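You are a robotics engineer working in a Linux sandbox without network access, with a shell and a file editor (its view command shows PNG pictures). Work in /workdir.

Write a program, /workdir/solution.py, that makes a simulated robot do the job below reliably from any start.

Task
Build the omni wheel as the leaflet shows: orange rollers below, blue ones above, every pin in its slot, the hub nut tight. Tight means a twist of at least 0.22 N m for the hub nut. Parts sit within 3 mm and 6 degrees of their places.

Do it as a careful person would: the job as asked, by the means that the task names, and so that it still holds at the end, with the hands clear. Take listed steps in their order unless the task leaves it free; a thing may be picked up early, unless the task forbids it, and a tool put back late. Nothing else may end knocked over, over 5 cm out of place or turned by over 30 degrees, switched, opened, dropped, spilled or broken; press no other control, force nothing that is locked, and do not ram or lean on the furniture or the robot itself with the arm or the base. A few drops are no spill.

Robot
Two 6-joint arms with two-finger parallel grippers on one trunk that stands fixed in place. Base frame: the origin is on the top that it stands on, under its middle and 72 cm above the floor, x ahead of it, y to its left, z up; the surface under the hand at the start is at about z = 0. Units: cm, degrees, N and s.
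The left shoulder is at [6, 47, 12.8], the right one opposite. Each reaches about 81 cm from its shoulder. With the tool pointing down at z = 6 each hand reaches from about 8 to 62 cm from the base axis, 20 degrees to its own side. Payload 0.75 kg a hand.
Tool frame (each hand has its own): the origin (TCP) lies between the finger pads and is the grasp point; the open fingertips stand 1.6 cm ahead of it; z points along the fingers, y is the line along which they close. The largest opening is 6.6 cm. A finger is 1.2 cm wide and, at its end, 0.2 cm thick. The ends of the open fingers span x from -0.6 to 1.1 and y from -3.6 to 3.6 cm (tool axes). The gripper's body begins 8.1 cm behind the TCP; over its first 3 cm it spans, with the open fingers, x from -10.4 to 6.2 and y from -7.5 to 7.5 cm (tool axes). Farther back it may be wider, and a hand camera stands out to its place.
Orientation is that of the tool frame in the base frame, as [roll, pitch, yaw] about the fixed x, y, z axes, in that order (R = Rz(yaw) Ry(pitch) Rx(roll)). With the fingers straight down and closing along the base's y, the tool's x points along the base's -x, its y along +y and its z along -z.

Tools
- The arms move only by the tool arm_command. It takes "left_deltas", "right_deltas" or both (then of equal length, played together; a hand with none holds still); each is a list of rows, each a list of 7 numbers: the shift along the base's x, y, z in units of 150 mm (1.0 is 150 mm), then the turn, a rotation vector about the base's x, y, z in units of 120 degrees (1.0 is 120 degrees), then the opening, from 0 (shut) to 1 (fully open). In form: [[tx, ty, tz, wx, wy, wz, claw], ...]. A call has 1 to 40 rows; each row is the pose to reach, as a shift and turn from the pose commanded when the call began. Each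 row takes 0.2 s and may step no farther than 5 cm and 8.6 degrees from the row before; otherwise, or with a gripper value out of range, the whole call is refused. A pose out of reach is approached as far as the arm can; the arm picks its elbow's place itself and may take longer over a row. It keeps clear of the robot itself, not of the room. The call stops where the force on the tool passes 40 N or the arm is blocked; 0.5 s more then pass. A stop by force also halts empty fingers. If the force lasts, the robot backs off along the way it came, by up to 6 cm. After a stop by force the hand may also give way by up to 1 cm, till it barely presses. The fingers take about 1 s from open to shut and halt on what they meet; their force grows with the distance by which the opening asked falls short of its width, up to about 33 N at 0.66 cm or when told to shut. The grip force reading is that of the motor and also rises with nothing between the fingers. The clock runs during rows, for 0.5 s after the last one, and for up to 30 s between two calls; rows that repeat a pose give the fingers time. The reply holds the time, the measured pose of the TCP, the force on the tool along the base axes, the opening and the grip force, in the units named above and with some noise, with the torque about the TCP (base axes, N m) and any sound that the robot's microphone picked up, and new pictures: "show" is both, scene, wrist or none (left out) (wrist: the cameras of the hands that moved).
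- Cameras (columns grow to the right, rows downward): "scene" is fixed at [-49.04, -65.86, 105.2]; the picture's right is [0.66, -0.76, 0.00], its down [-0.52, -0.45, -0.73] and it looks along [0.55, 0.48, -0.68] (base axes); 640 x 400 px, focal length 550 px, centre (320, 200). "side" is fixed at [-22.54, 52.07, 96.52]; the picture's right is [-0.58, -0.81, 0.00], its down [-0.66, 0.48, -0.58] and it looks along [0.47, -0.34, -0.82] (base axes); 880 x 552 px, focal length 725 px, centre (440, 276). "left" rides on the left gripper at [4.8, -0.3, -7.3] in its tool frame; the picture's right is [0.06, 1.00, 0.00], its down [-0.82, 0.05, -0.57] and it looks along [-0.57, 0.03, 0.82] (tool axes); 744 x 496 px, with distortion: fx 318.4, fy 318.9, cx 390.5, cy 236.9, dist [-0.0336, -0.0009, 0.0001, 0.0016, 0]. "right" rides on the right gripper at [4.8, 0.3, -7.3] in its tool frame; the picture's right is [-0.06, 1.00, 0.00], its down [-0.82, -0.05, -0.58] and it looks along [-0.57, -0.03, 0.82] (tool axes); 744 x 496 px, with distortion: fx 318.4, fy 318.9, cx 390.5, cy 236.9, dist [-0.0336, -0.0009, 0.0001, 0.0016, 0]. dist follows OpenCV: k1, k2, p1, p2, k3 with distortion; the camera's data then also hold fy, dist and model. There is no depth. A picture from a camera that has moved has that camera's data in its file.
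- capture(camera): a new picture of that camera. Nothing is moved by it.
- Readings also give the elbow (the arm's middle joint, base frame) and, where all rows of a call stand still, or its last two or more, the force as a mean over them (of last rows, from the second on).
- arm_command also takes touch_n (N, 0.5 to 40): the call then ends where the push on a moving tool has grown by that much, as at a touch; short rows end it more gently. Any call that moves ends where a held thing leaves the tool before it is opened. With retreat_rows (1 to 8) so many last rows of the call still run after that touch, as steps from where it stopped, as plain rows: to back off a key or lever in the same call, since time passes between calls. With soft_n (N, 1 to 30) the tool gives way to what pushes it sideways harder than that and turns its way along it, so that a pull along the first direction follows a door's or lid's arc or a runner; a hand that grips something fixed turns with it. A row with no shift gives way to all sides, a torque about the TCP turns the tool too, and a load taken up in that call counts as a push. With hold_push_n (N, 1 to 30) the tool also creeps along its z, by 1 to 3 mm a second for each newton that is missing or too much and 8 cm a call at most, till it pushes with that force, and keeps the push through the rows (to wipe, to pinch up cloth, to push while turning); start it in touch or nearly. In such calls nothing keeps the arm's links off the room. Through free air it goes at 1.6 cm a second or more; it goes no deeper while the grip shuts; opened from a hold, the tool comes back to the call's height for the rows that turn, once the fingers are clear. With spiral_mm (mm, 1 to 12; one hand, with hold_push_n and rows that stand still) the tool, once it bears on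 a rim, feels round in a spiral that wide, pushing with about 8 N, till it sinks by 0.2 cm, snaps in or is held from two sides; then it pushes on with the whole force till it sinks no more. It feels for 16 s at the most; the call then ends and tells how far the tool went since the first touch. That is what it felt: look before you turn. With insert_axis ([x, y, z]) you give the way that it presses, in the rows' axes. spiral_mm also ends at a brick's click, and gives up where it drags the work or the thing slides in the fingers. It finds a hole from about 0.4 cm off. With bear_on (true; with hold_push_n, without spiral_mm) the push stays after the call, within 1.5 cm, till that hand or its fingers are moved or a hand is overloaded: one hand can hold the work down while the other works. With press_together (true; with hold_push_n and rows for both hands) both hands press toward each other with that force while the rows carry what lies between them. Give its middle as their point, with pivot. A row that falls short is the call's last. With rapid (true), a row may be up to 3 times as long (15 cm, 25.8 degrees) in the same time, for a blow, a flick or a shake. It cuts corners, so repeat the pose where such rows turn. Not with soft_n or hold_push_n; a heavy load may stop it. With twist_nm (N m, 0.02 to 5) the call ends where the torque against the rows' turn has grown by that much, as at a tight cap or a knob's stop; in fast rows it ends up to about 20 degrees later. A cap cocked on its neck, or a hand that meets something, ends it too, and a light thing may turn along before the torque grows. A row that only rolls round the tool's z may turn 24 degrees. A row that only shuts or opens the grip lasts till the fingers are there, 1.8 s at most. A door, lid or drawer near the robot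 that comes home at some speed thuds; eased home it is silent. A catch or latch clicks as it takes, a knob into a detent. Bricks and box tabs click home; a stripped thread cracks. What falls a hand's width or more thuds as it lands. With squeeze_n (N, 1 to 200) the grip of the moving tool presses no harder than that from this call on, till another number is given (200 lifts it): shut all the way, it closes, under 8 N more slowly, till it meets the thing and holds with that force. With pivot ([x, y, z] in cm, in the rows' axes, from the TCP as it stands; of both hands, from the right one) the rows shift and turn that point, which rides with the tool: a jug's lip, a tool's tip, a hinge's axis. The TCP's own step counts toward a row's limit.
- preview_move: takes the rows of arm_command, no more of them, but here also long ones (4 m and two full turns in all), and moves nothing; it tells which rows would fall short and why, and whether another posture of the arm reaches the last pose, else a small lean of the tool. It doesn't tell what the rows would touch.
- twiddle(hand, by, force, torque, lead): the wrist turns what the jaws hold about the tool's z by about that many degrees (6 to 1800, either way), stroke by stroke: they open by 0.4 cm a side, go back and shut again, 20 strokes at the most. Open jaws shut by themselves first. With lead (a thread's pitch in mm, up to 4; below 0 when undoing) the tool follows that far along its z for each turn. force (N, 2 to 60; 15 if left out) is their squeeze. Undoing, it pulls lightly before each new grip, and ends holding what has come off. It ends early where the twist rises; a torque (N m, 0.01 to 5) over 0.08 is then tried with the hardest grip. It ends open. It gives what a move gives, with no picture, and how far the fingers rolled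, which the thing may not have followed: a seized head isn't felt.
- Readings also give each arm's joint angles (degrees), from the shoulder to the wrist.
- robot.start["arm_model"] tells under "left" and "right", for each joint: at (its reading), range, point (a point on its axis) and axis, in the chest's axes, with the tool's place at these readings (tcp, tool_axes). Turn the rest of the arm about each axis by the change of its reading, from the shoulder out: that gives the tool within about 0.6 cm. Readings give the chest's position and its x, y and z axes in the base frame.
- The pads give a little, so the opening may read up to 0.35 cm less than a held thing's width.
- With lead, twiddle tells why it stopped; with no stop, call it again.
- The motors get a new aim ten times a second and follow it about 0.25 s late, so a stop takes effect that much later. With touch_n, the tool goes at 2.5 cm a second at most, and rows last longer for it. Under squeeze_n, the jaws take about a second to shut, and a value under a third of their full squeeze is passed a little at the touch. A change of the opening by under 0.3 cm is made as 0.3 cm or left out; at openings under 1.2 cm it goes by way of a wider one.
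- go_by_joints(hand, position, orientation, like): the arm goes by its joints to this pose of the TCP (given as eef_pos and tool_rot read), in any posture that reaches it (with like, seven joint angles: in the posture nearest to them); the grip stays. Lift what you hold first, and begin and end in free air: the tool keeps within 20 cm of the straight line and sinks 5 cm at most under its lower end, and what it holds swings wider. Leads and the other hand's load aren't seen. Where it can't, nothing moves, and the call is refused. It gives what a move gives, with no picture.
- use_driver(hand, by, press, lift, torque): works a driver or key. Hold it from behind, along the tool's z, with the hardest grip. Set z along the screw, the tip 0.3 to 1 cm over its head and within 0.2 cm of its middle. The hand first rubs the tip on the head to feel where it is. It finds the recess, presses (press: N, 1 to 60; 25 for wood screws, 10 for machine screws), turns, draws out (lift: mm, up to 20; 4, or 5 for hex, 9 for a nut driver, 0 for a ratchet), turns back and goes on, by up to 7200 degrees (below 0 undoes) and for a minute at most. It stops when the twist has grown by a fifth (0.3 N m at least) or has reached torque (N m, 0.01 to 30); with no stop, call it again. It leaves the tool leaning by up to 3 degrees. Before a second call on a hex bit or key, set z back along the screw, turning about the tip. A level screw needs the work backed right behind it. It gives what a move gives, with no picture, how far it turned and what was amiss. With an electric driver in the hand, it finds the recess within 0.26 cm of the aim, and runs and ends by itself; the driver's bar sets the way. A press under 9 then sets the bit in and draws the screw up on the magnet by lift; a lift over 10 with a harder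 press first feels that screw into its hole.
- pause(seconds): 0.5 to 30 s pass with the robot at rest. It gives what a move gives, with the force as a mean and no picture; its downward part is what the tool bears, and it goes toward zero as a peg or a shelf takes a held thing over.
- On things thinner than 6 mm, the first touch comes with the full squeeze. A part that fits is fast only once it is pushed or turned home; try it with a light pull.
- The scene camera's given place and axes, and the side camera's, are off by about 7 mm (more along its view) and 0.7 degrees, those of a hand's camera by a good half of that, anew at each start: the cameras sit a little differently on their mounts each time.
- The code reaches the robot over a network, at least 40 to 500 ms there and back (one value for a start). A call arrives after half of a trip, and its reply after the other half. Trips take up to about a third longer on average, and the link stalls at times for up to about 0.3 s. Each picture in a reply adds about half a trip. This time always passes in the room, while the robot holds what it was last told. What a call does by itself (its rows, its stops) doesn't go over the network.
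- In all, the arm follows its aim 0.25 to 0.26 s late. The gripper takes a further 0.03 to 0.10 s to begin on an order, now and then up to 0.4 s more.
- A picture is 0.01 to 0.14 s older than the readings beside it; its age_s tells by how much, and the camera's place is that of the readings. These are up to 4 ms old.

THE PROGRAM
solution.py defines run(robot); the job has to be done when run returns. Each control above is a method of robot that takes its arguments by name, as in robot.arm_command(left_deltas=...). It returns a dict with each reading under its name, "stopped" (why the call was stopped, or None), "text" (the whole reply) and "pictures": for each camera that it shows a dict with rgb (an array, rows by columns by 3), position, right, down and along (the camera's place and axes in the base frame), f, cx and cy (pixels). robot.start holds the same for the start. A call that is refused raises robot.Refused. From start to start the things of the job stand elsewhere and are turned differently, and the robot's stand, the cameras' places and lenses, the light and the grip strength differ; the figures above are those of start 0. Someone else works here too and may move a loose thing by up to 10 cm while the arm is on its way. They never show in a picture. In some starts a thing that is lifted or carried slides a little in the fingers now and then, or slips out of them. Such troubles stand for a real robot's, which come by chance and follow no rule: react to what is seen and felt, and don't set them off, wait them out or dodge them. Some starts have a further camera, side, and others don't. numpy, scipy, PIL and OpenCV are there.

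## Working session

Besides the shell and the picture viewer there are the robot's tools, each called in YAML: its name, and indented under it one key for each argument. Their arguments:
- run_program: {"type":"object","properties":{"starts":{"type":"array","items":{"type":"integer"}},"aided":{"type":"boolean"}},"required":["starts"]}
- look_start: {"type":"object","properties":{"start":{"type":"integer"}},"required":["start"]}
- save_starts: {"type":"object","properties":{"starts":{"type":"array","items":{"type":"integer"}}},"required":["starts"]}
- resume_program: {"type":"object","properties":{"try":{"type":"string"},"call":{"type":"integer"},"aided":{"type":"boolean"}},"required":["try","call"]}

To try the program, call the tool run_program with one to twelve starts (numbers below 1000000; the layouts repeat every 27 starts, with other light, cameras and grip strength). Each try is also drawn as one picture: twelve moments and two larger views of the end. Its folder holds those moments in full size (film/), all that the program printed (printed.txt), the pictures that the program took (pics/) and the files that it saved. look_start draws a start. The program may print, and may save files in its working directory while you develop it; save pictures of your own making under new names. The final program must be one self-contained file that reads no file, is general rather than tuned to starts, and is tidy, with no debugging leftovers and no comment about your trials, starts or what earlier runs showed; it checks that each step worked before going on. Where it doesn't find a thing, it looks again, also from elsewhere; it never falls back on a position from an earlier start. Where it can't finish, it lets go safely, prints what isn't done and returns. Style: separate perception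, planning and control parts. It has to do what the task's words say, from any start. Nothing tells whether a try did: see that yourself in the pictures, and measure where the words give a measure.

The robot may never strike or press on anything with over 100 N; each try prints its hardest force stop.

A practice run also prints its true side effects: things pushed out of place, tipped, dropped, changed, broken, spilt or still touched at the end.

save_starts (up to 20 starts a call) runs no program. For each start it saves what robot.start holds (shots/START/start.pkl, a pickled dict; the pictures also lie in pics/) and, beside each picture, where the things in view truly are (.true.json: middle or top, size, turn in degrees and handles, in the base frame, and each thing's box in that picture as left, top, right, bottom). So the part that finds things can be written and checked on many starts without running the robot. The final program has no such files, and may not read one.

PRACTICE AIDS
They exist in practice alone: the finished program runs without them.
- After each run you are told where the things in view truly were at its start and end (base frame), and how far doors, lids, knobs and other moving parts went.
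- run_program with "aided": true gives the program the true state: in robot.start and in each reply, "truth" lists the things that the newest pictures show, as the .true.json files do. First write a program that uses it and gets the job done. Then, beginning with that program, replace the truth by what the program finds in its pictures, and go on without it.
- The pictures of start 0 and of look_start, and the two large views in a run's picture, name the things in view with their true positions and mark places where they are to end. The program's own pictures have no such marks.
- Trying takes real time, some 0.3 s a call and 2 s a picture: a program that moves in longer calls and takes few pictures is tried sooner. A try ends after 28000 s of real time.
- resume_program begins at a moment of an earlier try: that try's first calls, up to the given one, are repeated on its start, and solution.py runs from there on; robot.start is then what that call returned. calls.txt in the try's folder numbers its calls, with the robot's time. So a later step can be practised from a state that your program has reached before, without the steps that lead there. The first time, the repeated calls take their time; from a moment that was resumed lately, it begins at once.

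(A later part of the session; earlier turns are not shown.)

```bash
cd /workdir && cat dev/build.sh && wc -l src/*.py && awk 'length>120 {print FILENAME":"FNR": "$0}' src/*.py | grep -v "#DBG"; cat src/00_head.py src/90_main.py
```

```text
#!/bin/bash
# usage: build.sh [dev files, comma separated] -> solution.py ; without any: the final program
cd /workdir
python3 - "$1" <<'PY'
import glob,sys
dev=sys.argv[1]
files=sorted(glob.glob('src/[0-9]*.py'))+(['dev/dbg.py']+[d for d in dev.split(',') if d!='-'] if dev else [])
text='\n\n\n'.join(open(f).read().strip('\n') for f in files)+'\n'
if not dev: text=''.join(l for l in text.splitlines(True) if not l.rstrip().endswith('#DBG'))
open('solution.py','w').write(text)
PY
python3 -c "import ast;ast.parse(open('/workdir/solution.py').read())"
    15 src/00_head.py
    93 src/10_geometry.py
    70 src/15_arm.py
   249 src/20_shapes.py
   172 src/30_vision.py
   144 src/32_find.py
    79 src/35_calib.py
   145 src/40_scene.py
   115 src/50_plan.py
   284 src/55_grasp.py
   165 src/60_hand.py
   212 src/70_crew.py
   193 src/80_build.py
    94 src/82_nut.py
   111 src/85_job.py
    12 src/90_main.py
  2153 total
src/20_shapes.py:32:     way = np.r_[0, np.cumsum(np.linalg.norm(np.diff(knots, axis=0) * np.c_[np.ones((len(knots) - 1, 2)), knots[1:, 1]], axis=1))]
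src/20_shapes.py:120:     root, neck, tip = (core / 2 - spoke) / cos30, 2 * (HALF_GAP * cos30 + spoke), math.sqrt(RIM_RADIUS ** 2 - HALF_GAP ** 2)
src/20_shapes.py:175:     half = [(0.4, 1.195), (0.8, 1.159), (1.2, 1.09), (1.715, 0.96), (ROLLER_END - 0.001, 0.86), (ROLLER_END, PIN_RADIUS)]
src/20_shapes.py:177:     pin = [(ROLLER_END, PIN_RADIUS), (PIN_END - 0.05, PIN_RADIUS), (PIN_END - 0.001, PIN_RADIUS - 0.05), (PIN_END, 0.01)]
src/32_find.py:141:             guesses += [(score, T) for score, T in likely_poses(view, SHAPES[LEAFLET], frame, (-50, -2), (50, 32), [0], 3, scale=2.5, slack=0.35)
src/35_calib.py:71:     rough = {kind: (level(shift(0, 0, 0.15 * (kind == HUB) - part.T[2, 3]) @ part.T), (0.12, 1, 1) if kind == HUB else (0.05, 0.2, 0.2))
src/40_scene.py:73:         if all(merit(new) > merit(thing) if thing.kind == new.kind else new.support > thing.support for thing in rivals):
src/40_scene.py:92:             fits += [thing for thing in find_fallen(view, part.kind, others, part.T[:3, 3]) if apart(thing.T, part.T) < 3]
src/40_scene.py:101:         """Measures the wheel by its uppermost plate, of which so many edge samples have to show; False if it isn't there."""
src/40_scene.py:115:         for _, T in likely_poses(view, top.shape, frame, top.T[:2, 3] - 20, top.T[:2, 3] + 20, np.arange(0, 60, 4), 5, others):
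src/50_plan.py:46:         wall = min((thing.T[0, 3] + WALL_BEHIND for thing in self.scene.things if thing.kind == LEAFLET), default=math.inf)
src/50_plan.py:71:             return all(room(q) >= min(ROOMY, *[least - 0.15 + 0.2 * norm(arm.tool(q)[:3, 3] - T[:3, 3]) for T, least in ends])
src/50_plan.py:84:             steps = [arm.joints(shift(*step) @ arm.tool(way[-1])) for step in itertools.product((0, -1.5, 1.5), (0, -1.5, 1.5), (1.5, 0))]
src/55_grasp.py:6:     """Tool pose that has the camera at the eye and the target in the part of its picture that the fingers leave free."""
src/55_grasp.py:15:     The eye is at the height over the point, and at the offset from it (toward the shoulder, and across); the bearing turns the hand.
src/55_grasp.py:119:         ways = [(q, opening), (q, (opening + hold.width) / 2), *[(arm.joints(backed(T, d)), opening) for d in (1.5, LOOK_BACK)],
src/55_grasp.py:169:     return [seat for seat in seats(scene.top, kind) if all(apart(seat.part.T, thing.T) > 2 for thing in scene.fitted(kind))]
src/55_grasp.py:189:     stances = [best_stance(planner, arm, part, hold, spare, lift) if hold.fits or not fitting else None for arm, hold in ways]
src/55_grasp.py:197:         hold.cost + sum(3 if np.allclose(carry.hold.T, hold.T) else 1 for carry in here if carry.arm is arm) for arm, hold in ways]
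src/55_grasp.py:205:     """The next carry that gets one of the parts to a seat or nearer to it (without seats, aside); None if there is none."""
src/55_grasp.py:247:         if distance and any(thing.shape.distances(apply(inv(thing.T), rim)).min() < 1.5 for thing in scene.others(*scene.wheel)):
src/55_grasp.py:270:     return [shift(x, y, height) @ turn("z", yaw) for x, y, _ in points for yaw in ((90, 0) if part.kind in ROLLERS else (0,))]
src/60_hand.py:147:         """Turns the wrist to the angle, by pace degrees a row, while the other joints stay at q and press the tool down."""
src/80_build.py:36:         return self.lies_right(view, part, min(seats(self.scene.top, part.kind), key=lambda seat: apart(seat.part.T, part.T)))
src/80_build.py:96:             self.travel(hand, next((q for q in goals if self.planner.clearance(hand.arm, q, hand.opening, hand.load) > 0.3), None))
src/80_build.py:170:         motion = shift(*(spot[:2, 3] - hub.T[:2, 3]), 0) @ hub.T @ turn("z", heading((inv(hub.T) @ spot)[:3, 0])) @ inv(hub.T)
src/82_nut.py:5: NUT_HOLD = Hold(shift(0, 0, 2.3) @ DOWN, 2 * NUT_RADIUS, 0.0, True)   # high enough for the fingertips to clear the cover
src/82_nut.py:8: PULLS = ((8.0, 2.5), (14.0, 3.0), (20.0, 3.4), (20.0, 3.4))   # push that holds the wheel, and degrees by which the wrist is wound up
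src/85_job.py:68:                 if part.kind == kind and (kind in PLATES or scene.refit_wheel(view)) and self.lies_in_a_seat(view, part):
import contextlib
import copy
import functools
import itertools
import math
from dataclasses import dataclass, replace

import cv2
import numpy as np
from scipy.ndimage import binary_fill_holes, maximum_filter, minimum_filter
from scipy.optimize import least_squares, linear_sum_assignment
from scipy.spatial import ConvexHull
from scipy.spatial.transform import Rotation


def run(robot):
    robot = Spy(robot)  #DBG
    builder = Builder(robot)
    try:
        builder.build()
        print("Done: the wheel is built and its nut is tight.")
    except Setback as setback:
        left = [f"fitting the {kind}" for kind in builder.unfitted()] + ["tightening the nut"]
        print(f"Not done, as {setback}: {', '.join(left)}.")
    finally:
        builder.withdraw()
        dbg_end()  #DBG
```

```bash
cd /workdir && cat src/10_geometry.py src/15_arm.py src/20_shapes.py
```

```text
# ============================================================================
# Geometry: poses are 4 x 4 matrices, lengths cm, angles degrees
# ============================================================================

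def turn(axis, angle):
    """Pose that turns by the angle about 'x', 'y' or 'z'."""
    c, s = math.cos(math.radians(angle)), math.sin(math.radians(angle))
    i, j = {"x": (1, 2), "y": (2, 0), "z": (0, 1)}[axis]
    T = np.eye(4)
    T[i, i], T[i, j], T[j, i], T[j, j] = c, -s, s, c
    return T


def shift(x, y=None, z=None):
    T = np.eye(4)
    T[:3, 3] = x if y is None else (x, y, z)
    return T


def pose(rotation, position):
    T = np.eye(4)
    T[:3, :3], T[:3, 3] = rotation, position
    return T


def inv(T):
    return pose(T[:3, :3].T, -T[:3, :3].T @ T[:3, 3])


def apply(T, points):
    return np.asarray(points, float) @ T[:3, :3].T + T[:3, 3]


def rotvec(R):
    return Rotation.from_matrix(R[:3, :3]).as_rotvec(degrees=True)


def from_vector(v):
    """Pose from a shift and a rotation vector."""
    return pose(Rotation.from_rotvec(v[3:], degrees=True).as_matrix(), v[:3])


def to_vector(T):
    return np.r_[T[:3, 3], rotvec(T)]


def unit(v):
    return v / np.maximum(np.linalg.norm(v, axis=-1, keepdims=True), 1e-9)


def norm(v):
    return float(np.linalg.norm(v))


def wrap(angle, period=360.0):
    return (angle + period / 2) % period - period / 2


def heading(v):
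    return math.degrees(math.atan2(v[1], v[0]))


def tilt(T):
    """Angle between a pose's z and the vertical."""
    return math.degrees(math.acos(min(1.0, abs(T[2, 2]))))


def level(T):
    """The pose with its z set upright."""
    return shift(T[:3, 3]) @ turn("z", heading(T[:3, 0]))


def unrolled(T):
    """The pose turned about its x so that its y is level."""
    return level(T) @ turn("y", -math.degrees(math.asin(T[2, 0])))


def between(A, B, share):
    """The pose that share of the straight way from A to B."""
    return pose(A[:3, :3] @ Rotation.from_rotvec(share * rotvec(inv(A) @ B), degrees=True).as_matrix(),
                A[:3, 3] + share * (B[:3, 3] - A[:3, 3]))


def raised(T, height):
    return shift(0, 0, height) @ T


def apart(A, B):
    """Horizontal distance between two poses."""
    return norm(A[:2, 3] - B[:2, 3])


DOWN = turn("y", 180)
# ============================================================================
# The arm: joints are pan, lift, bend, roll, flex and spin, from the shoulder out
# ============================================================================

UPPER_ARM, ELBOW_OFFSET, FOREARM, HAND_LENGTH = 30.0, 5.94, 30.0, 20.0
FULL_OPENING = 6.6
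JOINT_AXES = "zyyzyz"
LINKS = (np.eye(4), np.eye(4), shift(ELBOW_OFFSET, 0, UPPER_ARM), shift(0, 0, FOREARM), np.eye(4), np.eye(4))
JOINT_LOW = np.array([-165, -95, 20, -80, 12, -168])
JOINT_HIGH = np.array([165, 64, 168, 80, 121, 168])


def chain(root, q):
    """Frames of the six joints and of the tool; root is the shoulder's pose."""
    frames, T = [], root
    for link, axis, angle in zip(LINKS, JOINT_AXES, q):
        T = T @ link @ turn(axis, angle)
        frames.append(T)
    return frames + [T @ shift(0, 0, HAND_LENGTH)]


def joints_for(root, T):
    """Joint angles (elbow up) for a tool pose, or None if it is out of reach."""
    T = inv(root) @ T
    x, y, z = T[:3, 3] - HAND_LENGTH * T[:3, 2]
    upper = math.hypot(UPPER_ARM, ELBOW_OFFSET)
    cosine = (x * x + y * y + z * z - upper ** 2 - FOREARM ** 2) / (2 * upper * FOREARM)
    if abs(cosine) >= 1:
        return None
    knee, kink = math.acos(cosine), math.atan2(ELBOW_OFFSET, UPPER_ARM)
    lift = math.atan2(math.hypot(x, y), z) - math.atan2(FOREARM * math.sin(knee), upper + FOREARM * cosine) - kink
    pan, lift, bend = np.degrees([math.atan2(y, x), lift, knee + kink])
    M = (turn("z", pan) @ turn("y", lift + bend)).T[:3, :3] @ T[:3, :3]
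    wrist = math.atan2(M[1, 2], M[0, 2]), math.acos(np.clip(M[2, 2], -1, 1)), math.atan2(M[2, 1], -M[2, 0])
    return np.r_[pan, lift, bend, np.degrees(wrist)]


def jacobian(frames):
    """Shift (cm) and turn (degrees) of the tool per degree of each joint."""
    axes = np.array([F[:3, "xyz".index(a)] for F, a in zip(frames, JOINT_AXES)])
    levers = frames[6][:3, 3] - np.array([F[:3, 3] for F in frames[:6]])
    return np.vstack([np.radians(np.cross(axes, levers)).T, axes.T])


class Arm:
    """Where an arm's tool and camera truly are at given joint readings."""

    # How far off the shoulder's pose, the joints' zeros and the camera's mount may be.
    DOUBT = np.r_[0.4, 0.4, 0.2, 0.3, 0.3, 0.05, 2.0, 0.8, 0.8, 3.0, 2.0, 2.5, 0.4, 0.4, 0.4, 0.5, 0.5, 0.5]

    def __init__(self, side, shoulder, mount):
        self.side, self.shoulder = side, np.array(shoulder)
        self.given_root, self.given_mount = shift(shoulder), mount
        self.correct(np.zeros(18))

    def correct(self, errors):
        self.errors, self.zeros = errors, errors[6:12]
        self.root = self.given_root @ from_vector(errors[:6])
        self.mount = self.given_mount @ from_vector(errors[12:])

    def tool(self, q):
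        return chain(self.root, q + self.zeros)[6]

    def joints(self, T):
        """Readings at which the tool has this pose, or None if it can't."""
        q = joints_for(self.root, T)
        if q is None:
            return None
        q = q - self.zeros
        return q if (q > JOINT_LOW).all() and (q < JOINT_HIGH).all() else None
# ============================================================================
# Shapes of things: edges to look for, and convex solids that hide and obstruct
# ============================================================================

def ring(radius, z, sides=6, phase=0.0):
    a = np.radians(phase + 360.0 * np.arange(sides) / sides)
    return np.c_[radius * np.cos(a), radius * np.sin(a), np.full(sides, float(z))]


def hexagon(across_flats, z, phase=30):
    return ring(across_flats / math.sqrt(3), z, 6, phase)


def rectangle(x0, x1, y0, y1, z):
    return np.array([(x0, y0, z), (x1, y0, z), (x1, y1, z), (x0, y1, z)], float)


def at_height(outline, z):
    return np.c_[np.asarray(outline, float)[:, :2], np.full(len(outline), float(z))]


def outline_of_round(profile, eye, spacing):
    """The two lines along which a body of revolution turns away from the eye."""
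    z, r = profile.T
    slope = np.diff(r) / np.diff(z)
    cosine = (r[:-1] + slope * (eye[2] - z[:-1])) / max(math.hypot(eye[0], eye[1]), 1e-6)
    knots = np.c_[np.repeat(profile, 2, 0)[1:-1], np.repeat(np.arccos(np.clip(cosine, -1, 1)), 2)]
    flat = (np.abs(cosine) >= 1).repeat(2)
    knots = knots[~(flat & np.r_[True, flat[:-1]] & np.r_[flat[1:], True])]
    if len(knots) < 2:
        return []
    way = np.r_[0, np.cumsum(np.linalg.norm(np.diff(knots, axis=0) * np.c_[np.ones((len(knots) - 1, 2)), knots[1:, 1]], axis=1))]
    z, r, a = (np.interp(np.linspace(0, way[-1], 2 + int(way[-1] / spacing)), way, values) for values in knots.T)
    facing = math.atan2(eye[1], eye[0])
    return [np.c_[r * np.cos(facing + side * a), r * np.sin(facing + side * a), z] for side in (-1, 1)]


class Shape:
    """Edge samples, round surfaces and convex solids in a thing's own frame."""

    def __init__(self, spacing=0.2, face=0.0):
        self.spacing = spacing
        self.face = face   # height of the flat face whose outline tells the thing best
        self.points, self.tangents, self.corners = np.zeros((0, 3)), np.zeros((0, 3)), np.zeros((0, 3))
        self.rounds, self.solids, self.radius = [], [], 0.0

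    def add_line(self, corners, closed=False):
        corners = np.asarray(corners, float)
        ends = np.roll(corners, -1, 0) if closed else corners[1:]
        for a, b in zip(corners, ends):
            n = max(1, round(norm(b - a) / self.spacing))
            along = (np.arange(n)[:, None] + 0.5) / n
            self.points = np.vstack([self.points, a + along * (b - a)])
            self.tangents = np.vstack([self.tangents, np.tile(unit(b - a), (n, 1))])

    def add_circle(self, radius, z, frame=np.eye(4)):
        sides = max(12, round(2 * math.pi * radius / self.spacing))
        self.add_line(apply(frame, ring(radius, z, sides)), closed=True)

    def add_solid(self, *corners):
        corners = np.vstack(corners)
        self.solids.append(np.unique(ConvexHull(corners).equations.round(5), axis=0))
        self.corners = np.vstack([self.corners, corners])
        self.radius = np.linalg.norm(self.corners, axis=1).max()

    def add_prism(self, *layers):
        """A convex solid through the given polygons, with all of its edges."""
        for layer in layers:
            self.add_line(layer, closed=True)
        for corners in zip(*layers):
            self.add_line(corners)
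        self.add_solid(*layers)

    def add_round(self, profile, frame=np.eye(4)):
        """A convex body of revolution about the frame's z; the profile lists (z, radius)."""
        self.rounds.append((frame, np.asarray(profile, float)))
        self.add_solid(*[apply(frame, ring(radius, z, 12)) for z, radius in profile])

    def edges(self, eye):
        """Edge samples and outlines of the round bodies, as seen from a point."""
        points, tangents = [self.points], [self.tangents]
        for frame, profile in self.rounds:
            for line in outline_of_round(profile, apply(inv(frame), eye), self.spacing):
                points.append(apply(frame, (line[1:] + line[:-1]) / 2))
                tangents.append(unit(np.diff(line, axis=0)) @ frame[:3, :3].T)
        return np.vstack(points), np.vstack(tangents)

    def hides(self, eye, points, grow=-0.03):
        """Which points lie behind (or in) the solids, grown by a margin."""
        rays = points - eye
        nearest = eye + rays * np.clip(-(rays @ eye) / (rays * rays).sum(1), 0, 1)[:, None]
        near = np.linalg.norm(nearest, axis=1) < self.radius + 0.2
        hidden = np.zeros(len(points), bool)
        for planes in self.solids if near.any() else ():
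            rate = rays[near] @ planes[:, :3].T
            room = grow - (planes[:, :3] @ eye + planes[:, 3])
            t = room / np.where(np.abs(rate) < 1e-9, 1e-9, rate)
            enter = np.where(rate < 0, t, 0.0).max(1)
            leave = np.where(rate >= 0, t, 1.0).min(1)
            hidden[near] |= enter < np.minimum(leave, 1.0)
        return hidden

    def distances(self, points):
        """How far each point lies outside the solids, at least."""
        planes = np.vstack(self.solids)
        firsts = np.cumsum([0] + [len(solid) for solid in self.solids[:-1]])
        return np.maximum.reduceat(points @ planes[:, :3].T + planes[:, 3], firsts, axis=1).min(1)


RIM_RADIUS, CORE_RADIUS, SLOT_RADIUS, HALF_GAP = 6.2, 2.42, 5.15, 1.9
HUB_TOP, MIDDLE_TOP, COVER_TOP, STUD_TOP = 1.5, 2.57, 2.1, 7.6
ROLLER_RADIUS, ROLLER_END, PIN_RADIUS, PIN_END, SLOT_DEPTH = 1.15, 1.79, 0.2, 2.4, 0.23
BOSS_WIDTH, RING_RADIUS, NUT_RADIUS, NUT_HEIGHT = 3.0, 2.3, 1.925, 1.6


def add_star(shape, z0, z1, phase, slotted):
    """Six spokes with wedge-shaped ends; the gaps between them point to phase + k * 60 degrees."""
    core, spoke, cos30 = CORE_RADIUS, 0.43, math.sqrt(0.75)
    mirror = turn("z", 30) @ np.diag([1, -1, 1, 1]) @ turn("z", -30)
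    root, neck, tip = (core / 2 - spoke) / cos30, 2 * (HALF_GAP * cos30 + spoke), math.sqrt(RIM_RADIUS ** 2 - HALF_GAP ** 2)
    half = np.array([(core, root, 0), (neck, HALF_GAP, 0), (tip, HALF_GAP, 0)])
    outline = np.vstack([half, ring(RIM_RADIUS, 0, 60)[4:7], apply(mirror, half[::-1])])
    for k in range(6):
        T = turn("z", phase + 60 * k)
        low, high = apply(T, at_height(outline, z0)), apply(T, at_height(outline, z1))
        shape.add_line(low)
        for z in (z0, z1):
            shape.add_line(apply(T, [(core, -root, z), (core, root, z)]))
        for i in (0, 1, 2, 6, 7, 8):
            shape.add_line([low[i], high[i]])
        if slotted:
            for part in (high[:2], high[2:7], high[7:]):
                shape.add_line(part)
            for M in (T, T @ mirror):
                for x0, x1 in ((neck, SLOT_RADIUS - 0.35), (SLOT_RADIUS + 0.35, tip)):
                    shape.add_line(apply(M, [(x0, HALF_GAP, z1 - 0.12), (x1, HALF_GAP, z1 - 0.12)]))
        else:
            shape.add_line(high)
        shape.add_solid(low[[0, 1, 7, 8]], high[[0, 1, 7, 8]], apply(T, [(0, 0, z0), (0, 0, z1)]))
        shape.add_solid(low[1:8], high[1:8] - (0, 0, 0.1 if slotted else 0))
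    shape.add_solid(hexagon(2 * core, z0, phase + 30), hexagon(2 * core, z1, phase + 30))


def make_hub():
    s = Shape(face=HUB_TOP)
    add_star(s, 0, HUB_TOP, 0, True)
    s.add_prism(hexagon(1.8, HUB_TOP), hexagon(1.8, 5.3), hexagon(1.4, 5.6))
    s.add_round([(5.6, 0.5), (STUD_TOP - 0.1, 0.5)])
    s.add_circle(0.42, STUD_TOP)
    return s


def make_middle():
    s = Shape(face=MIDDLE_TOP)
    add_star(s, 0.03, 1.02, 0, False)
    add_star(s, 1.02, MIDDLE_TOP, 30, True)
    s.add_solid(ring(CORE_RADIUS - 0.1, 0, 12), ring(CORE_RADIUS - 0.1, MIDDLE_TOP, 12))
    s.add_prism(hexagon(BOSS_WIDTH, MIDDLE_TOP), hexagon(BOSS_WIDTH, 4.05), hexagon(2.68, 4.3))
    s.add_line(hexagon(1.84, 4.3), closed=True)
    return s


def make_cover():
    s = Shape(face=1.02)
    add_star(s, 0.03, 1.02, 30, False)
    s.add_round([(1.02, RING_RADIUS), (COVER_TOP, RING_RADIUS)])
    s.add_circle(RING_RADIUS, COVER_TOP)
    s.add_line(hexagon(3.06, COVER_TOP), closed=True)
    return s


def make_roller():
    s = Shape(0.1)
    frame = turn("y", 90)
    half = [(0.4, 1.195), (0.8, 1.159), (1.2, 1.09), (1.715, 0.96), (ROLLER_END - 0.001, 0.86), (ROLLER_END, PIN_RADIUS)]
    s.add_round([(-x, r) for x, r in half[::-1]] + [(0, 1.207)] + half, frame)
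    pin = [(ROLLER_END, PIN_RADIUS), (PIN_END - 0.05, PIN_RADIUS), (PIN_END - 0.001, PIN_RADIUS - 0.05), (PIN_END, 0.01)]
    for end in (-1, 1):
        s.add_round(sorted((end * x, r) for x, r in pin), frame)
        s.add_circle(PIN_RADIUS, end * ROLLER_END, frame)
    return s


def make_nut():
    s = Shape(0.15)
    s.add_round([(0.05, NUT_RADIUS), (NUT_HEIGHT, NUT_RADIUS)])
    s.add_circle(2.0, 0.07)
    s.add_circle(NUT_RADIUS, NUT_HEIGHT)
    s.add_circle(0.55, NUT_HEIGHT)
    return s


def make_rack():
    s = Shape(0.25, face=1.55)
    s.add_line(rectangle(-8, 8, -2.95, 2.95, 0.35), closed=True)
    s.add_solid(rectangle(-8, 8, -2.95, 2.95, 0), rectangle(-8, 8, -2.95, 2.95, 0.35))
    for y in (-2.55, 1.95):
        s.add_prism(rectangle(-8, 8, y, y + 0.6, 0.35), rectangle(-8, 8, y, y + 0.6, 1.55))
        for x in (-5.7, 0, 5.7):
            s.add_solid(*[rectangle(x - 0.8, x + 0.8, y, y + 0.6, z) for z in (1.55, 1.9)])
    return s


def make_leaflet():
    """The sheet in its own plane, from the middle of its lower edge, with its stand behind it."""
    s = Shape(0.6)
    sheet = rectangle(-21, 21, 0, 29.7, 0)
    s.add_line(sheet, closed=True)
    for x in np.linspace(-20.15, 20.15, 5):
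        s.add_line([(x, 0.75, 0), (x, 27, 0)])
    for y in (0.75, 13.9, 27):
        s.add_line([(-20.15, y, 0), (20.15, y, 0)])
    s.add_circle(4.5, 0, shift(15.1, 6.5, 0))
    s.add_solid(sheet, rectangle(-21, 21, -0.6, 7, -13), rectangle(-21, 21, -0.6, 0, 0))
    return s


def make_fingers(opening):
    """Both fingers in the tool frame: their outlines as the hand's camera sees them, and their bulk."""
    s = Shape(0.1)
    outline = np.array([(1.98, 1.91, -3.58), (0.86, 0.02, 1.62), (-0.16, 0.01, 1.61), (-2.05, 0.52, -3.58)])
    bulk = np.vstack([outline, [(0.86, 0.2, 1.62), (-0.16, 0.2, 1.62)], rectangle(-2.85, 2.65, 0.55, 3, -5.5)])
    for side in (-1, 1):
        s.add_line((outline + (0, opening / 2, 0)) * (1, side, 1))
        s.add_solid((bulk + (0, opening / 2, 0)) * (1, side, 1))
        s.add_solid(*[rectangle(-2.85, 2.65, side * (opening / 2 + 0.55), side * 7.5, z) for z in (-5, -8)])
    return s


HUB, MIDDLE, COVER, NUT = "hub", "middle plate", "cover plate", "hub nut"
ORANGE, BLUE, RACK, LEAFLET = "orange roller", "blue roller", "rack", "leaflet"
ROLLERS, PLATES, SMALL = (ORANGE, BLUE), (HUB, MIDDLE, COVER), (ORANGE, BLUE, NUT)
SHAPES = {HUB: make_hub(), MIDDLE: make_middle(), COVER: make_cover(), NUT: make_nut(),
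          ORANGE: make_roller(), BLUE: make_roller(), RACK: make_rack(), LEAFLET: make_leaflet()}


@dataclass(eq=False)
class Thing:
    kind: str
    T: np.ndarray
    shape: Shape = None
    support: float = 0.0   # share of its expected edges that the last picture had
    count: int = 0         # number of its edge samples in that picture

    def __post_init__(self):
        self.shape = self.shape or SHAPES[self.kind]

    def at(self, T):
        return replace(self, T=T)
```

```bash
cd /workdir && cat src/30_vision.py src/32_find.py src/35_calib.py
```

```text
# ============================================================================
# Perception, part 1: pictures, and fitting a shape's edges to them
# ============================================================================

class View:
    """One picture; self.T is the camera's pose in the base frame."""

    def __init__(self, picture):
        self.rgb = picture["rgb"]
        self.size = np.array(self.rgb.shape[1::-1])
        self.f = np.array([picture["f"], picture.get("fy", picture["f"])])
        self.centre = np.array([picture["cx"], picture["cy"]])
        self.dist = np.array(picture.get("dist", np.zeros(5)), float)
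        axes = np.c_[picture["right"], picture["down"], picture["along"]]
        self.T = pose(Rotation.from_matrix(axes).as_matrix(), picture["position"])
        self.blockers, self.masks = [], {}
        self.tones = np.sqrt(cv2.GaussianBlur(self.rgb.astype(np.float32), (0, 0), 0.6) + 6.0)

    @property
    def eye(self):
        return self.T[:3, 3]

    def pixels(self, points):
        """Pixels of base-frame points, and whether they are in the picture."""
        p = apply(inv(self.T), points)
        x, y = (p[..., :2] / np.maximum(p[..., 2:], 1e-3)).T
        k1, k2, p1, p2, _ = self.dist
        r2 = np.minimum(x * x + y * y, 4.0)
        gain = 1 + k1 * r2 + k2 * r2 * r2
        bent = np.stack([x * gain + 2 * p1 * x * y + p2 * (r2 + 2 * x * x),
                         y * gain + p1 * (r2 + 2 * y * y) + 2 * p2 * x * y]).T
        uv = bent * self.f + self.centre
        return uv, (p[..., 2] > 0.5) & (uv > 3).all(-1) & (uv < self.size - 4).all(-1)

    def rays(self, uv):
        K = np.array([[self.f[0], 0, self.centre[0]], [0, self.f[1], self.centre[1]], [0, 0, 1]])
        xy = cv2.undistortPoints(np.asarray(uv, float).reshape(-1, 1, 2), K, self.dist)[:, 0]
        return unit(np.c_[xy, np.ones(len(xy))] @ self.T[:3, :3].T)

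    def on_plane(self, uv, z):
        rays = self.rays(uv)
        return self.eye + rays * ((z - self.eye[2]) / np.minimum(rays[:, 2:], -1e-3))

    def sample(self, image, uv):
        uv = np.asarray(uv, np.float32)
        flat = uv.reshape(-1, 2)
        flat = np.pad(flat, ((0, -len(flat) % 1024), (0, 0))).reshape(-1, 1024, 2)
        values = cv2.remap(image, flat, None, cv2.INTER_LINEAR, borderMode=cv2.BORDER_REPLICATE)
        return values.reshape(-1, *image.shape[2:])[:uv.size // 2].reshape(uv.shape[:-1] + image.shape[2:])

    def sees(self, points, others=()):
        """Which base-frame points are in the picture and not behind a known thing."""
        seen = self.pixels(points)[1]
        for thing in [*self.blockers, *others]:
            back = inv(thing.T)
            seen[seen] = ~thing.shape.hides(apply(back, self.eye), apply(back, points[seen]), grow=0.08)
        return seen


class HandView(View):
    """A picture of a hand's camera, placed by what is known of the arm."""

    def __init__(self, picture, arm, q, opening):
        super().__init__(picture)
        self.arm, self.q, self.opening, self.fingers = arm, q, opening, make_fingers(opening)
        self.place()

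    def place(self):
        self.tool = self.arm.tool(self.q)
        self.T = self.tool @ self.arm.mount
        self.blockers = [Thing("fingers", self.tool, self.fingers)]


def visible_edges(view, shape, T, others=()):
    eye = apply(inv(T), view.eye)
    points, tangents = shape.edges(eye)
    keep = np.linalg.norm(np.cross(tangents, unit(points - eye)), axis=1) > 0.3
    keep[keep] = view.sees(apply(T, points[keep]), others)
    keep[keep] = ~shape.hides(eye, points[keep])
    return points[keep], tangents[keep]


def edge_normals(view, T, points, tangents):
    uv = view.pixels(apply(T, points))[0]
    along = unit(view.pixels(apply(T, points + 0.02 * tangents))[0] - uv)
    return uv, along[:, ::-1] * (1, -1)


def edge_candidates(view, uv, normals, reach):
    """For each sample, the offsets (px) and strengths of the picture's edges along its normal."""
    steps = np.arange(-reach - 1.5, reach + 1.6, 1.0)
    sideways = normals[:, ::-1] * (1, -1)
    line = uv[:, None] + steps[:, None] * normals[:, None]
    profile = sum(view.sample(view.tones, line + k * sideways[:, None]) for k in (-1.3, 0, 1.3)) / 3
    slope = np.linalg.norm(np.diff(profile, axis=1), axis=2)
    before, here, after = slope[:, :-2], slope[:, 1:-1], slope[:, 2:]
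    peak = (here >= before) & (here > after)
    offsets = steps[1:-2] + 0.5 + 0.5 * (before - after) / np.minimum(before - 2 * here + after, -1e-6) * peak
    return offsets, peak * np.clip((here - 0.2) / 0.8, 0, 1) * (0.6 + 0.4 * np.minimum(here / 2.5, 1))


def fit(view, thing, spread, reach=8, others=(), expected=None):
    """The thing at the nearby pose where its edges lie on the picture's; reach is in pixels.

    spread holds the uncertainty of the expected pose (the thing's, if none is given): three shifts
    and three turns, in the thing's own axes.
    """
    T = thing.T
    back = inv(T if expected is None else expected)
    stiffness = np.diag(1 / np.square(spread))
    support, points = 0.0, []
    for window in (reach, max(3, reach // 2), 3):
        points, tangents = visible_edges(view, thing.shape, T, others)
        if len(points) < 8:
            return replace(thing, support=0.0, count=0)
        uv, normals = edge_normals(view, T, points, tangents)
        offsets, strength = edge_candidates(view, uv, normals, window)
        nudges = np.eye(6) * 1e-2
        J = np.stack([((view.pixels(apply(T @ from_vector(n), points))[0] - uv) * normals).sum(1) * 1e2
                      for n in nudges], 1)
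        drift, step = to_vector(back @ T), np.zeros(6)
        for sigma in np.geomspace(max(window / 2, 1), max(window / 5, 0.7), 6):
            miss = offsets - (J @ step)[:, None]
            w = strength * np.exp(-0.5 * (miss / sigma) ** 2)
            w /= w.sum(1, keepdims=True) + 0.15
            gain = 0.15 / sigma ** 2
            H = gain * (J.T * w.sum(1)) @ J + stiffness
            step = np.linalg.solve(H, gain * J.T @ (w * offsets).sum(1) - stiffness @ drift)
        T = T @ from_vector(step)
        miss = offsets - (J @ step)[:, None]
        support = float((np.minimum(strength * 2, 1) * np.exp(-0.5 * (miss / 0.9) ** 2)).max(1).mean())
    return replace(thing, T=T, support=support, count=len(points))


def flattened(view, frame, low, high, scale, others=()):
    """The picture's tones on a rectangle of the frame's xy-plane, and where that plane is in sight."""
    x, y = (np.arange(a, b, 1 / scale) for a, b in zip(low, high))
    grid = apply(frame, np.stack(np.meshgrid(x, y, [0.0]), -1).reshape(-1, 3))
    tones = view.sample(view.tones, view.pixels(grid)[0]).reshape(len(y), len(x), 3)
    return tones, view.sees(grid, others).reshape(len(y), len(x))


def likely_poses(view, shape, frame, low, high, yaws, count, others=(), scale=5.0, slack=0.2):
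    """Poses on a rectangle of the frame's xy-plane at which the edges of the shape's face suit the picture best."""
    tones, seen = flattened(view, frame @ shift(0, 0, shape.face), low, high, scale, others)
    gx, gy = cv2.Sobel(tones, cv2.CV_32F, 1, 0) / 8, cv2.Sobel(tones, cv2.CV_32F, 0, 1) / 8
    doubled = np.dstack([(gx * gx - gy * gy).sum(2), 2 * (gx * gy).sum(2)])
    size = np.linalg.norm(doubled, axis=2, keepdims=True) + 1e-6
    doubled *= np.clip((np.sqrt(size) - 0.1) / 0.5, 0, 1) / size * minimum_filter(seen, 5)[..., None]
    doubled = cv2.GaussianBlur(doubled, (0, 0), slack * scale)
    on_face = (np.abs(shape.points[:, 2] - shape.face) < 0.05) & (np.abs(shape.tangents[:, 2]) < 0.1)
    half = math.ceil(np.linalg.norm(shape.points[on_face, :2], axis=1).max() * scale) + 1
    scores = []
    for yaw in yaws:
        u, v = np.round(apply(turn("z", yaw), shape.points[on_face])[:, :2] * scale + half).astype(int).T
        angle = 2 * np.arctan2(*apply(turn("z", yaw + 90), shape.tangents[on_face]).T[1::-1])
        pattern = np.zeros((2, 2 * half + 1, 2 * half + 1), np.float32)
        np.add.at(pattern[0], (v, u), np.cos(angle))
        np.add.at(pattern[1], (v, u), np.sin(angle))
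        scores.append(sum(cv2.filter2D(doubled[..., k], -1, pattern[k], borderType=cv2.BORDER_CONSTANT)
                          for k in (0, 1)) / len(u))
    best, best_yaw = np.max(scores, 0), np.argmax(scores, 0)
    peaks = np.argwhere((best == maximum_filter(best, round(1.5 * scale))) & (best > 0.05))
    return [(best[v, u], frame @ shift(low[0] + u / scale, low[1] + v / scale, 0) @ turn("z", yaws[best_yaw[v, u]]))
            for v, u in sorted(peaks, key=lambda p: -best[tuple(p)])[:count]]


def home_in(view, thing, spread, others=(), slack=0.7):
    """Fit from a guess whose edges may be off by the slack (cm)."""
    reach = round(np.clip(slack * view.f[0] / norm(thing.T[:3, 3] - view.eye), 5, 20))
    rough = fit(view, thing, spread, reach, others)
    return fit(view, rough, spread, max(4, reach // 2), others, expected=thing.T)
# ============================================================================
# Perception, part 2: finding things
# ============================================================================

TABLE_LOW, TABLE_HIGH = np.array([-6.0, -70.0]), np.array([70.0, 70.0])
SURFACE = 0.1   # between the bare table and the mat
FALLEN_HEIGHTS = np.arange(SURFACE, 7.6, 0.8)
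LYING = np.array([1.5, 1.5, 0.03, 0.3, 0.3, 20.0])   # doubt in the pose of a thing that lies flat on the table


def doubt(kind, shifts, turns):
    """Doubt in a part's pose; there is none in a turn that leaves it looking the same."""
    return np.r_[np.broadcast_to(shifts, 3), np.where((kind in ROLLERS, False, kind == NUT), 0.1, turns)]


def merit(thing):
    """How much of a picture speaks for a fitted thing."""
    return (thing.support - 0.35) * thing.count


def colour_mask(view, kind):
    """Which pixels have the colour of a roller, the nut or a rack."""
    if kind not in view.masks:
        r, g, b = cv2.GaussianBlur(view.rgb.astype(np.float32), (0, 0), 0.8).transpose(2, 0, 1)
        if kind == BLUE:
            mask = binary_fill_holes((b > 1.5 * r + 6) & (b > 1.3 * g))
        elif kind == ORANGE:
            vivid = (r > 35) & (b < 0.25 * r) & (g < 0.65 * r - 0.4 * b)
            mask = binary_fill_holes((vivid | (r - b > 145)) & (g > 0.3 * r))
        elif kind == NUT:
            mask = binary_fill_holes((r > 30) & (b < 0.3 * r) & (g < 0.26 * r))
        else:
            mask = (r > 50) & (b > 0.68 * r) & (g < 1.1 * r)
        view.masks[kind] = mask.astype(np.uint8)
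    return view.masks[kind]


def colour_share(view, thing, others=()):
    """How much of what should show of a roller, the nut or a rack has its colour."""
    if thing.kind == NUT:
        inside = ring(1.3, NUT_HEIGHT, 16)
    elif thing.kind == RACK:
        inside = np.array([(x, y, 0.35) for x in np.linspace(-7.5, 7.5, 16) for y in (-1, 1)])
    else:
        inside = np.vstack([apply(turn("y", 90), ring(0.6, x, 6)) for x in np.linspace(-1.3, 1.3, 5)])
    points = apply(thing.T, inside)
    points = points[view.sees(points, others)]
    if len(points) < 0.3 * len(inside):
        return 0.0
    return float(view.sample(colour_mask(view, thing.kind), view.pixels(points)[0]).mean())


def rests(thing, others):
    """Whether a small part would touch the table or another thing, and not lie within one."""
    corners = apply(thing.T, thing.shape.corners)
    gaps = [other.shape.distances(apply(inv(other.T), corners)).min() for other in others
            if other.kind != LEAFLET and apart(other.T, thing.T) < other.shape.radius + 3]
    return abs(min([corners[:, 2].min(), *gaps])) < 0.7


def poses_behind(view, uv, kind, others, fallen):
    """Poses of a roller or the nut that would have its middle at a pixel."""
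    middle, origin = (NUT_HEIGHT / 2, shift(0, 0, -NUT_HEIGHT / 2)) if kind == NUT else (ROLLER_RADIUS, np.eye(4))
    turns = [np.eye(4)] if kind == NUT else [turn("z", yaw) for yaw in range(0, 180, 30)]
    if fallen:
        turns += [turn("z", yaw) @ turn("y", 25) for yaw in range(0, 360, 40)]
    points = [view.on_plane(uv, height + middle)[0] for height in (FALLEN_HEIGHTS if fallen else [SURFACE])]
    poses = [shift(p) @ turned @ origin for p in points for turned in turns
             if (p[:2] > TABLE_LOW).all() and (p[:2] < TABLE_HIGH).all() and view.sees(p[None], others)[0]]
    return [T for T in poses if not fallen or rests(Thing(kind, T), others)]


def find_coloured(view, kind, others=(), fallen=False):
    """Rollers of a colour, or the nut, that lie on the table or, if fallen, anyhow on the other things."""
    mask, found = colour_mask(view, kind).copy(), []

    def strike_out(thing):
        uv, inside = view.pixels(apply(thing.T, thing.shape.corners))
        if inside.any():
            cv2.fillConvexPoly(mask, cv2.convexHull(uv.round().astype(np.int32)), 0)

    for thing in others:
        if thing.kind == kind:
            strike_out(thing)
    for _ in range(60):
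        depth = cv2.distanceTransform(mask, cv2.DIST_L2, 5)
        if depth.max() < 3:
            break
        labels = cv2.connectedComponents((depth > 0.7 * depth.max()).astype(np.uint8))[1]
        uv = np.argwhere(labels == labels.flat[depth.argmax()]).mean(0)[::-1]
        mask[labels == labels.flat[depth.argmax()]] = 0
        cv2.circle(mask, uv.round().astype(int).tolist(), round(1.5 * depth.max()), 0, -1)
        if depth.max() * norm(view.on_plane(uv, 1.0)[0] - view.eye) < 0.5 * view.f[0]:
            continue
        fits = [home_in(view, Thing(kind, T), doubt(kind, 1.0, 15) if fallen else LYING, [*others, *found])
                for T in poses_behind(view, uv, kind, others, fallen)]
        best = max([thing for thing in fits if not fallen or rests(thing, others)], key=merit, default=None)
        if best and best.support > (0.55 if fallen else 0.45) and colour_share(view, best, others) > 0.7:
            found.append(best if kind == NUT else best.at(unrolled(best.T)))
            strike_out(best)
    return found


def find_fallen(view, kind, others, point):
    """Parts that have come to rest on other things, at any height and aslant; plates are looked for near the point."""
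    if kind in SMALL:
        return find_coloured(view, kind, others, fallen=True)
    slants = [np.eye(4)] + [turn("z", way) @ turn("y", angle) for angle in (14, 32) for way in range(0, 360, 45)]
    guesses = [guess for height in np.arange(-1.4, 8, 1.5) for slant in slants for guess in
               likely_poses(view, SHAPES[kind], shift(*point[:2], height) @ slant, (-18, -18), (18, 18),
                            np.arange(0, 60, 6), 1, others, scale=3.5, slack=0.25)]
    fits = [home_in(view, Thing(kind, T), doubt(kind, 1.5, 10), others, 0.9)
            for _, T in sorted(guesses, key=lambda guess: -guess[0])[:30] if -1.5 < T[2, 3] < 9]
    fits = [home_in(view, thing, doubt(kind, 1.5, 10), others) for thing in sorted(fits, key=merit)[-4:]]
    fits = [thing for thing in fits
            if thing.support > 0.57 and thing.count > 300 and apply(thing.T, thing.shape.corners)[:, 2].min() > -0.6]
    return sorted(fits, key=merit)[-1:]


def find_outlined(view, kind, others=(), low=TABLE_LOW, high=TABLE_HIGH):
    """Likely places of a hub, a plate or racks that lie flat in a rectangle of the table."""
    if kind != RACK:
        guesses = likely_poses(view, SHAPES[kind], np.eye(4), low, high, np.arange(0, 60, 5), 4, others, scale=4.0)
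        return [home_in(view, Thing(kind, T), (1, 1, 1, 3, 3, 5), others) for score, T in guesses if score > 0.12]
    guesses = likely_poses(view, SHAPES[RACK], np.eye(4), low, high, np.arange(0, 180, 4), 14, others, scale=4.0)
    return [fit_rack(view, T, others, 1) for _, T in guesses if colour_share(view, Thing(RACK, T), others) > 0.85]


def fit_rack(view, T, others, steps):
    """A rack's long edges look alike, so its fit begins at so many steps to either side, too."""
    return max((home_in(view, Thing(RACK, T @ shift(0, 0.6 * k, 0)), (1, 1, 0.3, 0.5, 0.5, 4), others, 0.5)
                for k in range(-steps, steps + 1)), key=merit)


def find_leaflet(view):
    """The likeliest pose of the leaflet, which leans back somewhere ahead, facing the robot."""
    guesses = []
    for x in np.arange(42, 62, 1.5):
        for yaw in (-10, -5, 0, 5, 10):
            frame = shift(x, 0, 0.55) @ turn("z", yaw - 90) @ turn("x", 60)
            guesses += [(score, T) for score, T in likely_poses(view, SHAPES[LEAFLET], frame, (-50, -2), (50, 32), [0], 3, scale=2.5, slack=0.35)
                        if abs(T[2, 3] - 0.55) < 1]
    guesses = sorted(guesses, key=lambda guess: -guess[0])[:3]
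    return [home_in(view, Thing(LEAFLET, T), (2, 1, 2, 2, 4, 2), slack=1.2) for _, T in guesses]
# ============================================================================
# Perception, part 3: calibration of the arms and their cameras
# ============================================================================

def find_mount(view):
    """The camera's pose in the tool frame, from where the fingers show in its picture; None if they don't."""
    bare, outline = copy.copy(view), copy.copy(view.fingers)
    bare.T, bare.blockers, outline.solids = np.eye(4), [], []
    outline.points = apply(inv(view.arm.mount), outline.points)
    outline.tangents = outline.tangents @ view.arm.mount[:3, :3]
    best = Thing("fingers", np.eye(4), outline)
    for guess in np.random.default_rng(0).normal(size=(60, 3)) * 0.45:
        found = fit(bare, best.at(shift(guess)), [1, 1, 1, 0.5, 0.5, 0.5], 16, expected=np.eye(4))
        best = max(best, found, key=lambda thing: thing.support)
        if best.support > 0.93:
            break
    return view.arm.mount @ inv(best.T) if best.support > 0.7 else None


@dataclass
class Sighting:
    """A part that lies still, as one view has measured it."""
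    view: HandView
    part: str
    in_camera: np.ndarray


def calibrate(arms, mounts, sightings, parts):
    """Corrects the arms so that all sightings of a part agree and the parts lie flat.

    mounts holds what the fingers told, and parts each part's rough pose and the doubt in its height
    and tilt. Returns the parts' poses and each sighting's misfit, in standard deviations.
    """
    names = list(parts)

    def unpack(x):
        for k, arm in enumerate(arms):
            arm.correct(x[18 * k:18 * k + 18])
        return {name: parts[name][0] @ from_vector(v) for name, v in zip(names, x[18 * len(arms):].reshape(-1, 6))}

    def misfit(sighting, poses):
        arm = sighting.view.arm
        v = to_vector(inv(poses[sighting.part]) @ arm.tool(sighting.view.q) @ arm.mount @ sighting.in_camera)
        v[5] = wrap(v[5], 60)
        far = max(1.0, norm(sighting.in_camera[:3, 3]) / 24)
        return v / np.r_[[0.04 * far ** 2] * 3, 0.25 * far, 0.25 * far, 0.12 * far]

    def residuals(x):
        poses = unpack(x)
        out = [np.arcsinh(misfit(sighting, poses) / 2) * 2 for sighting in sightings]
        for arm, mount in zip(arms, mounts):
            out += [arm.errors / Arm.DOUBT, to_vector(arm.mount @ inv(mount)) / (0.06, 0.05, 0.08, 0.6, 0.6, 0.3)]
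        out += [v / (5, 5, *parts[name][1], 10) for name, v in zip(names, x[18 * len(arms):].reshape(-1, 6))]
        return np.concatenate(out)

    start = np.r_[np.concatenate([arm.errors for arm in arms]), np.zeros(6 * len(names))]
    poses = unpack(least_squares(residuals, start, method="lm", xtol=1e-4, ftol=1e-4).x)
    return poses, [float(np.abs(misfit(sighting, poses)).max()) for sighting in sightings]


def calibrate_on_parts(scene, views, arms, mounts):
    """Calibrates on the hub and the plates, and places them and the views anew; False if the views disagree."""
    parts = {thing.kind: thing for thing in scene.loose(HUB, MIDDLE, COVER)}
    sightings = []
    for view, part in itertools.product(views, parts.values()):
        middle = part.T[:3, 3]
        if view.sees(middle[None])[0] and norm(middle - view.eye) < 60:
            found = max(find_outlined(view, part.kind, (), middle[:2] - 14, middle[:2] + 14), key=merit, default=None)
            if found and found.support > 0.55 and found.count > 250:
                sightings.append(Sighting(view, part.kind, inv(view.T) @ fit(view, found, (2, 2, 2, 9, 9, 9), 4).T))
    rough = {kind: (level(shift(0, 0, 0.15 * (kind == HUB) - part.T[2, 3]) @ part.T), (0.12, 1, 1) if kind == HUB else (0.05, 0.2, 0.2))
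             for kind, part in parts.items()}
    poses, misfits = calibrate(arms, mounts, sightings, rough)
    dbg('calibration', [(s.view.arm.side[0], s.part[0], round(m, 1)) for s, m in zip(sightings, misfits)])  #DBG
    for kind, T in poses.items():
        parts[kind].T = T
    for view in views:
        view.place()
    return max(misfits, default=math.inf) < 15
```

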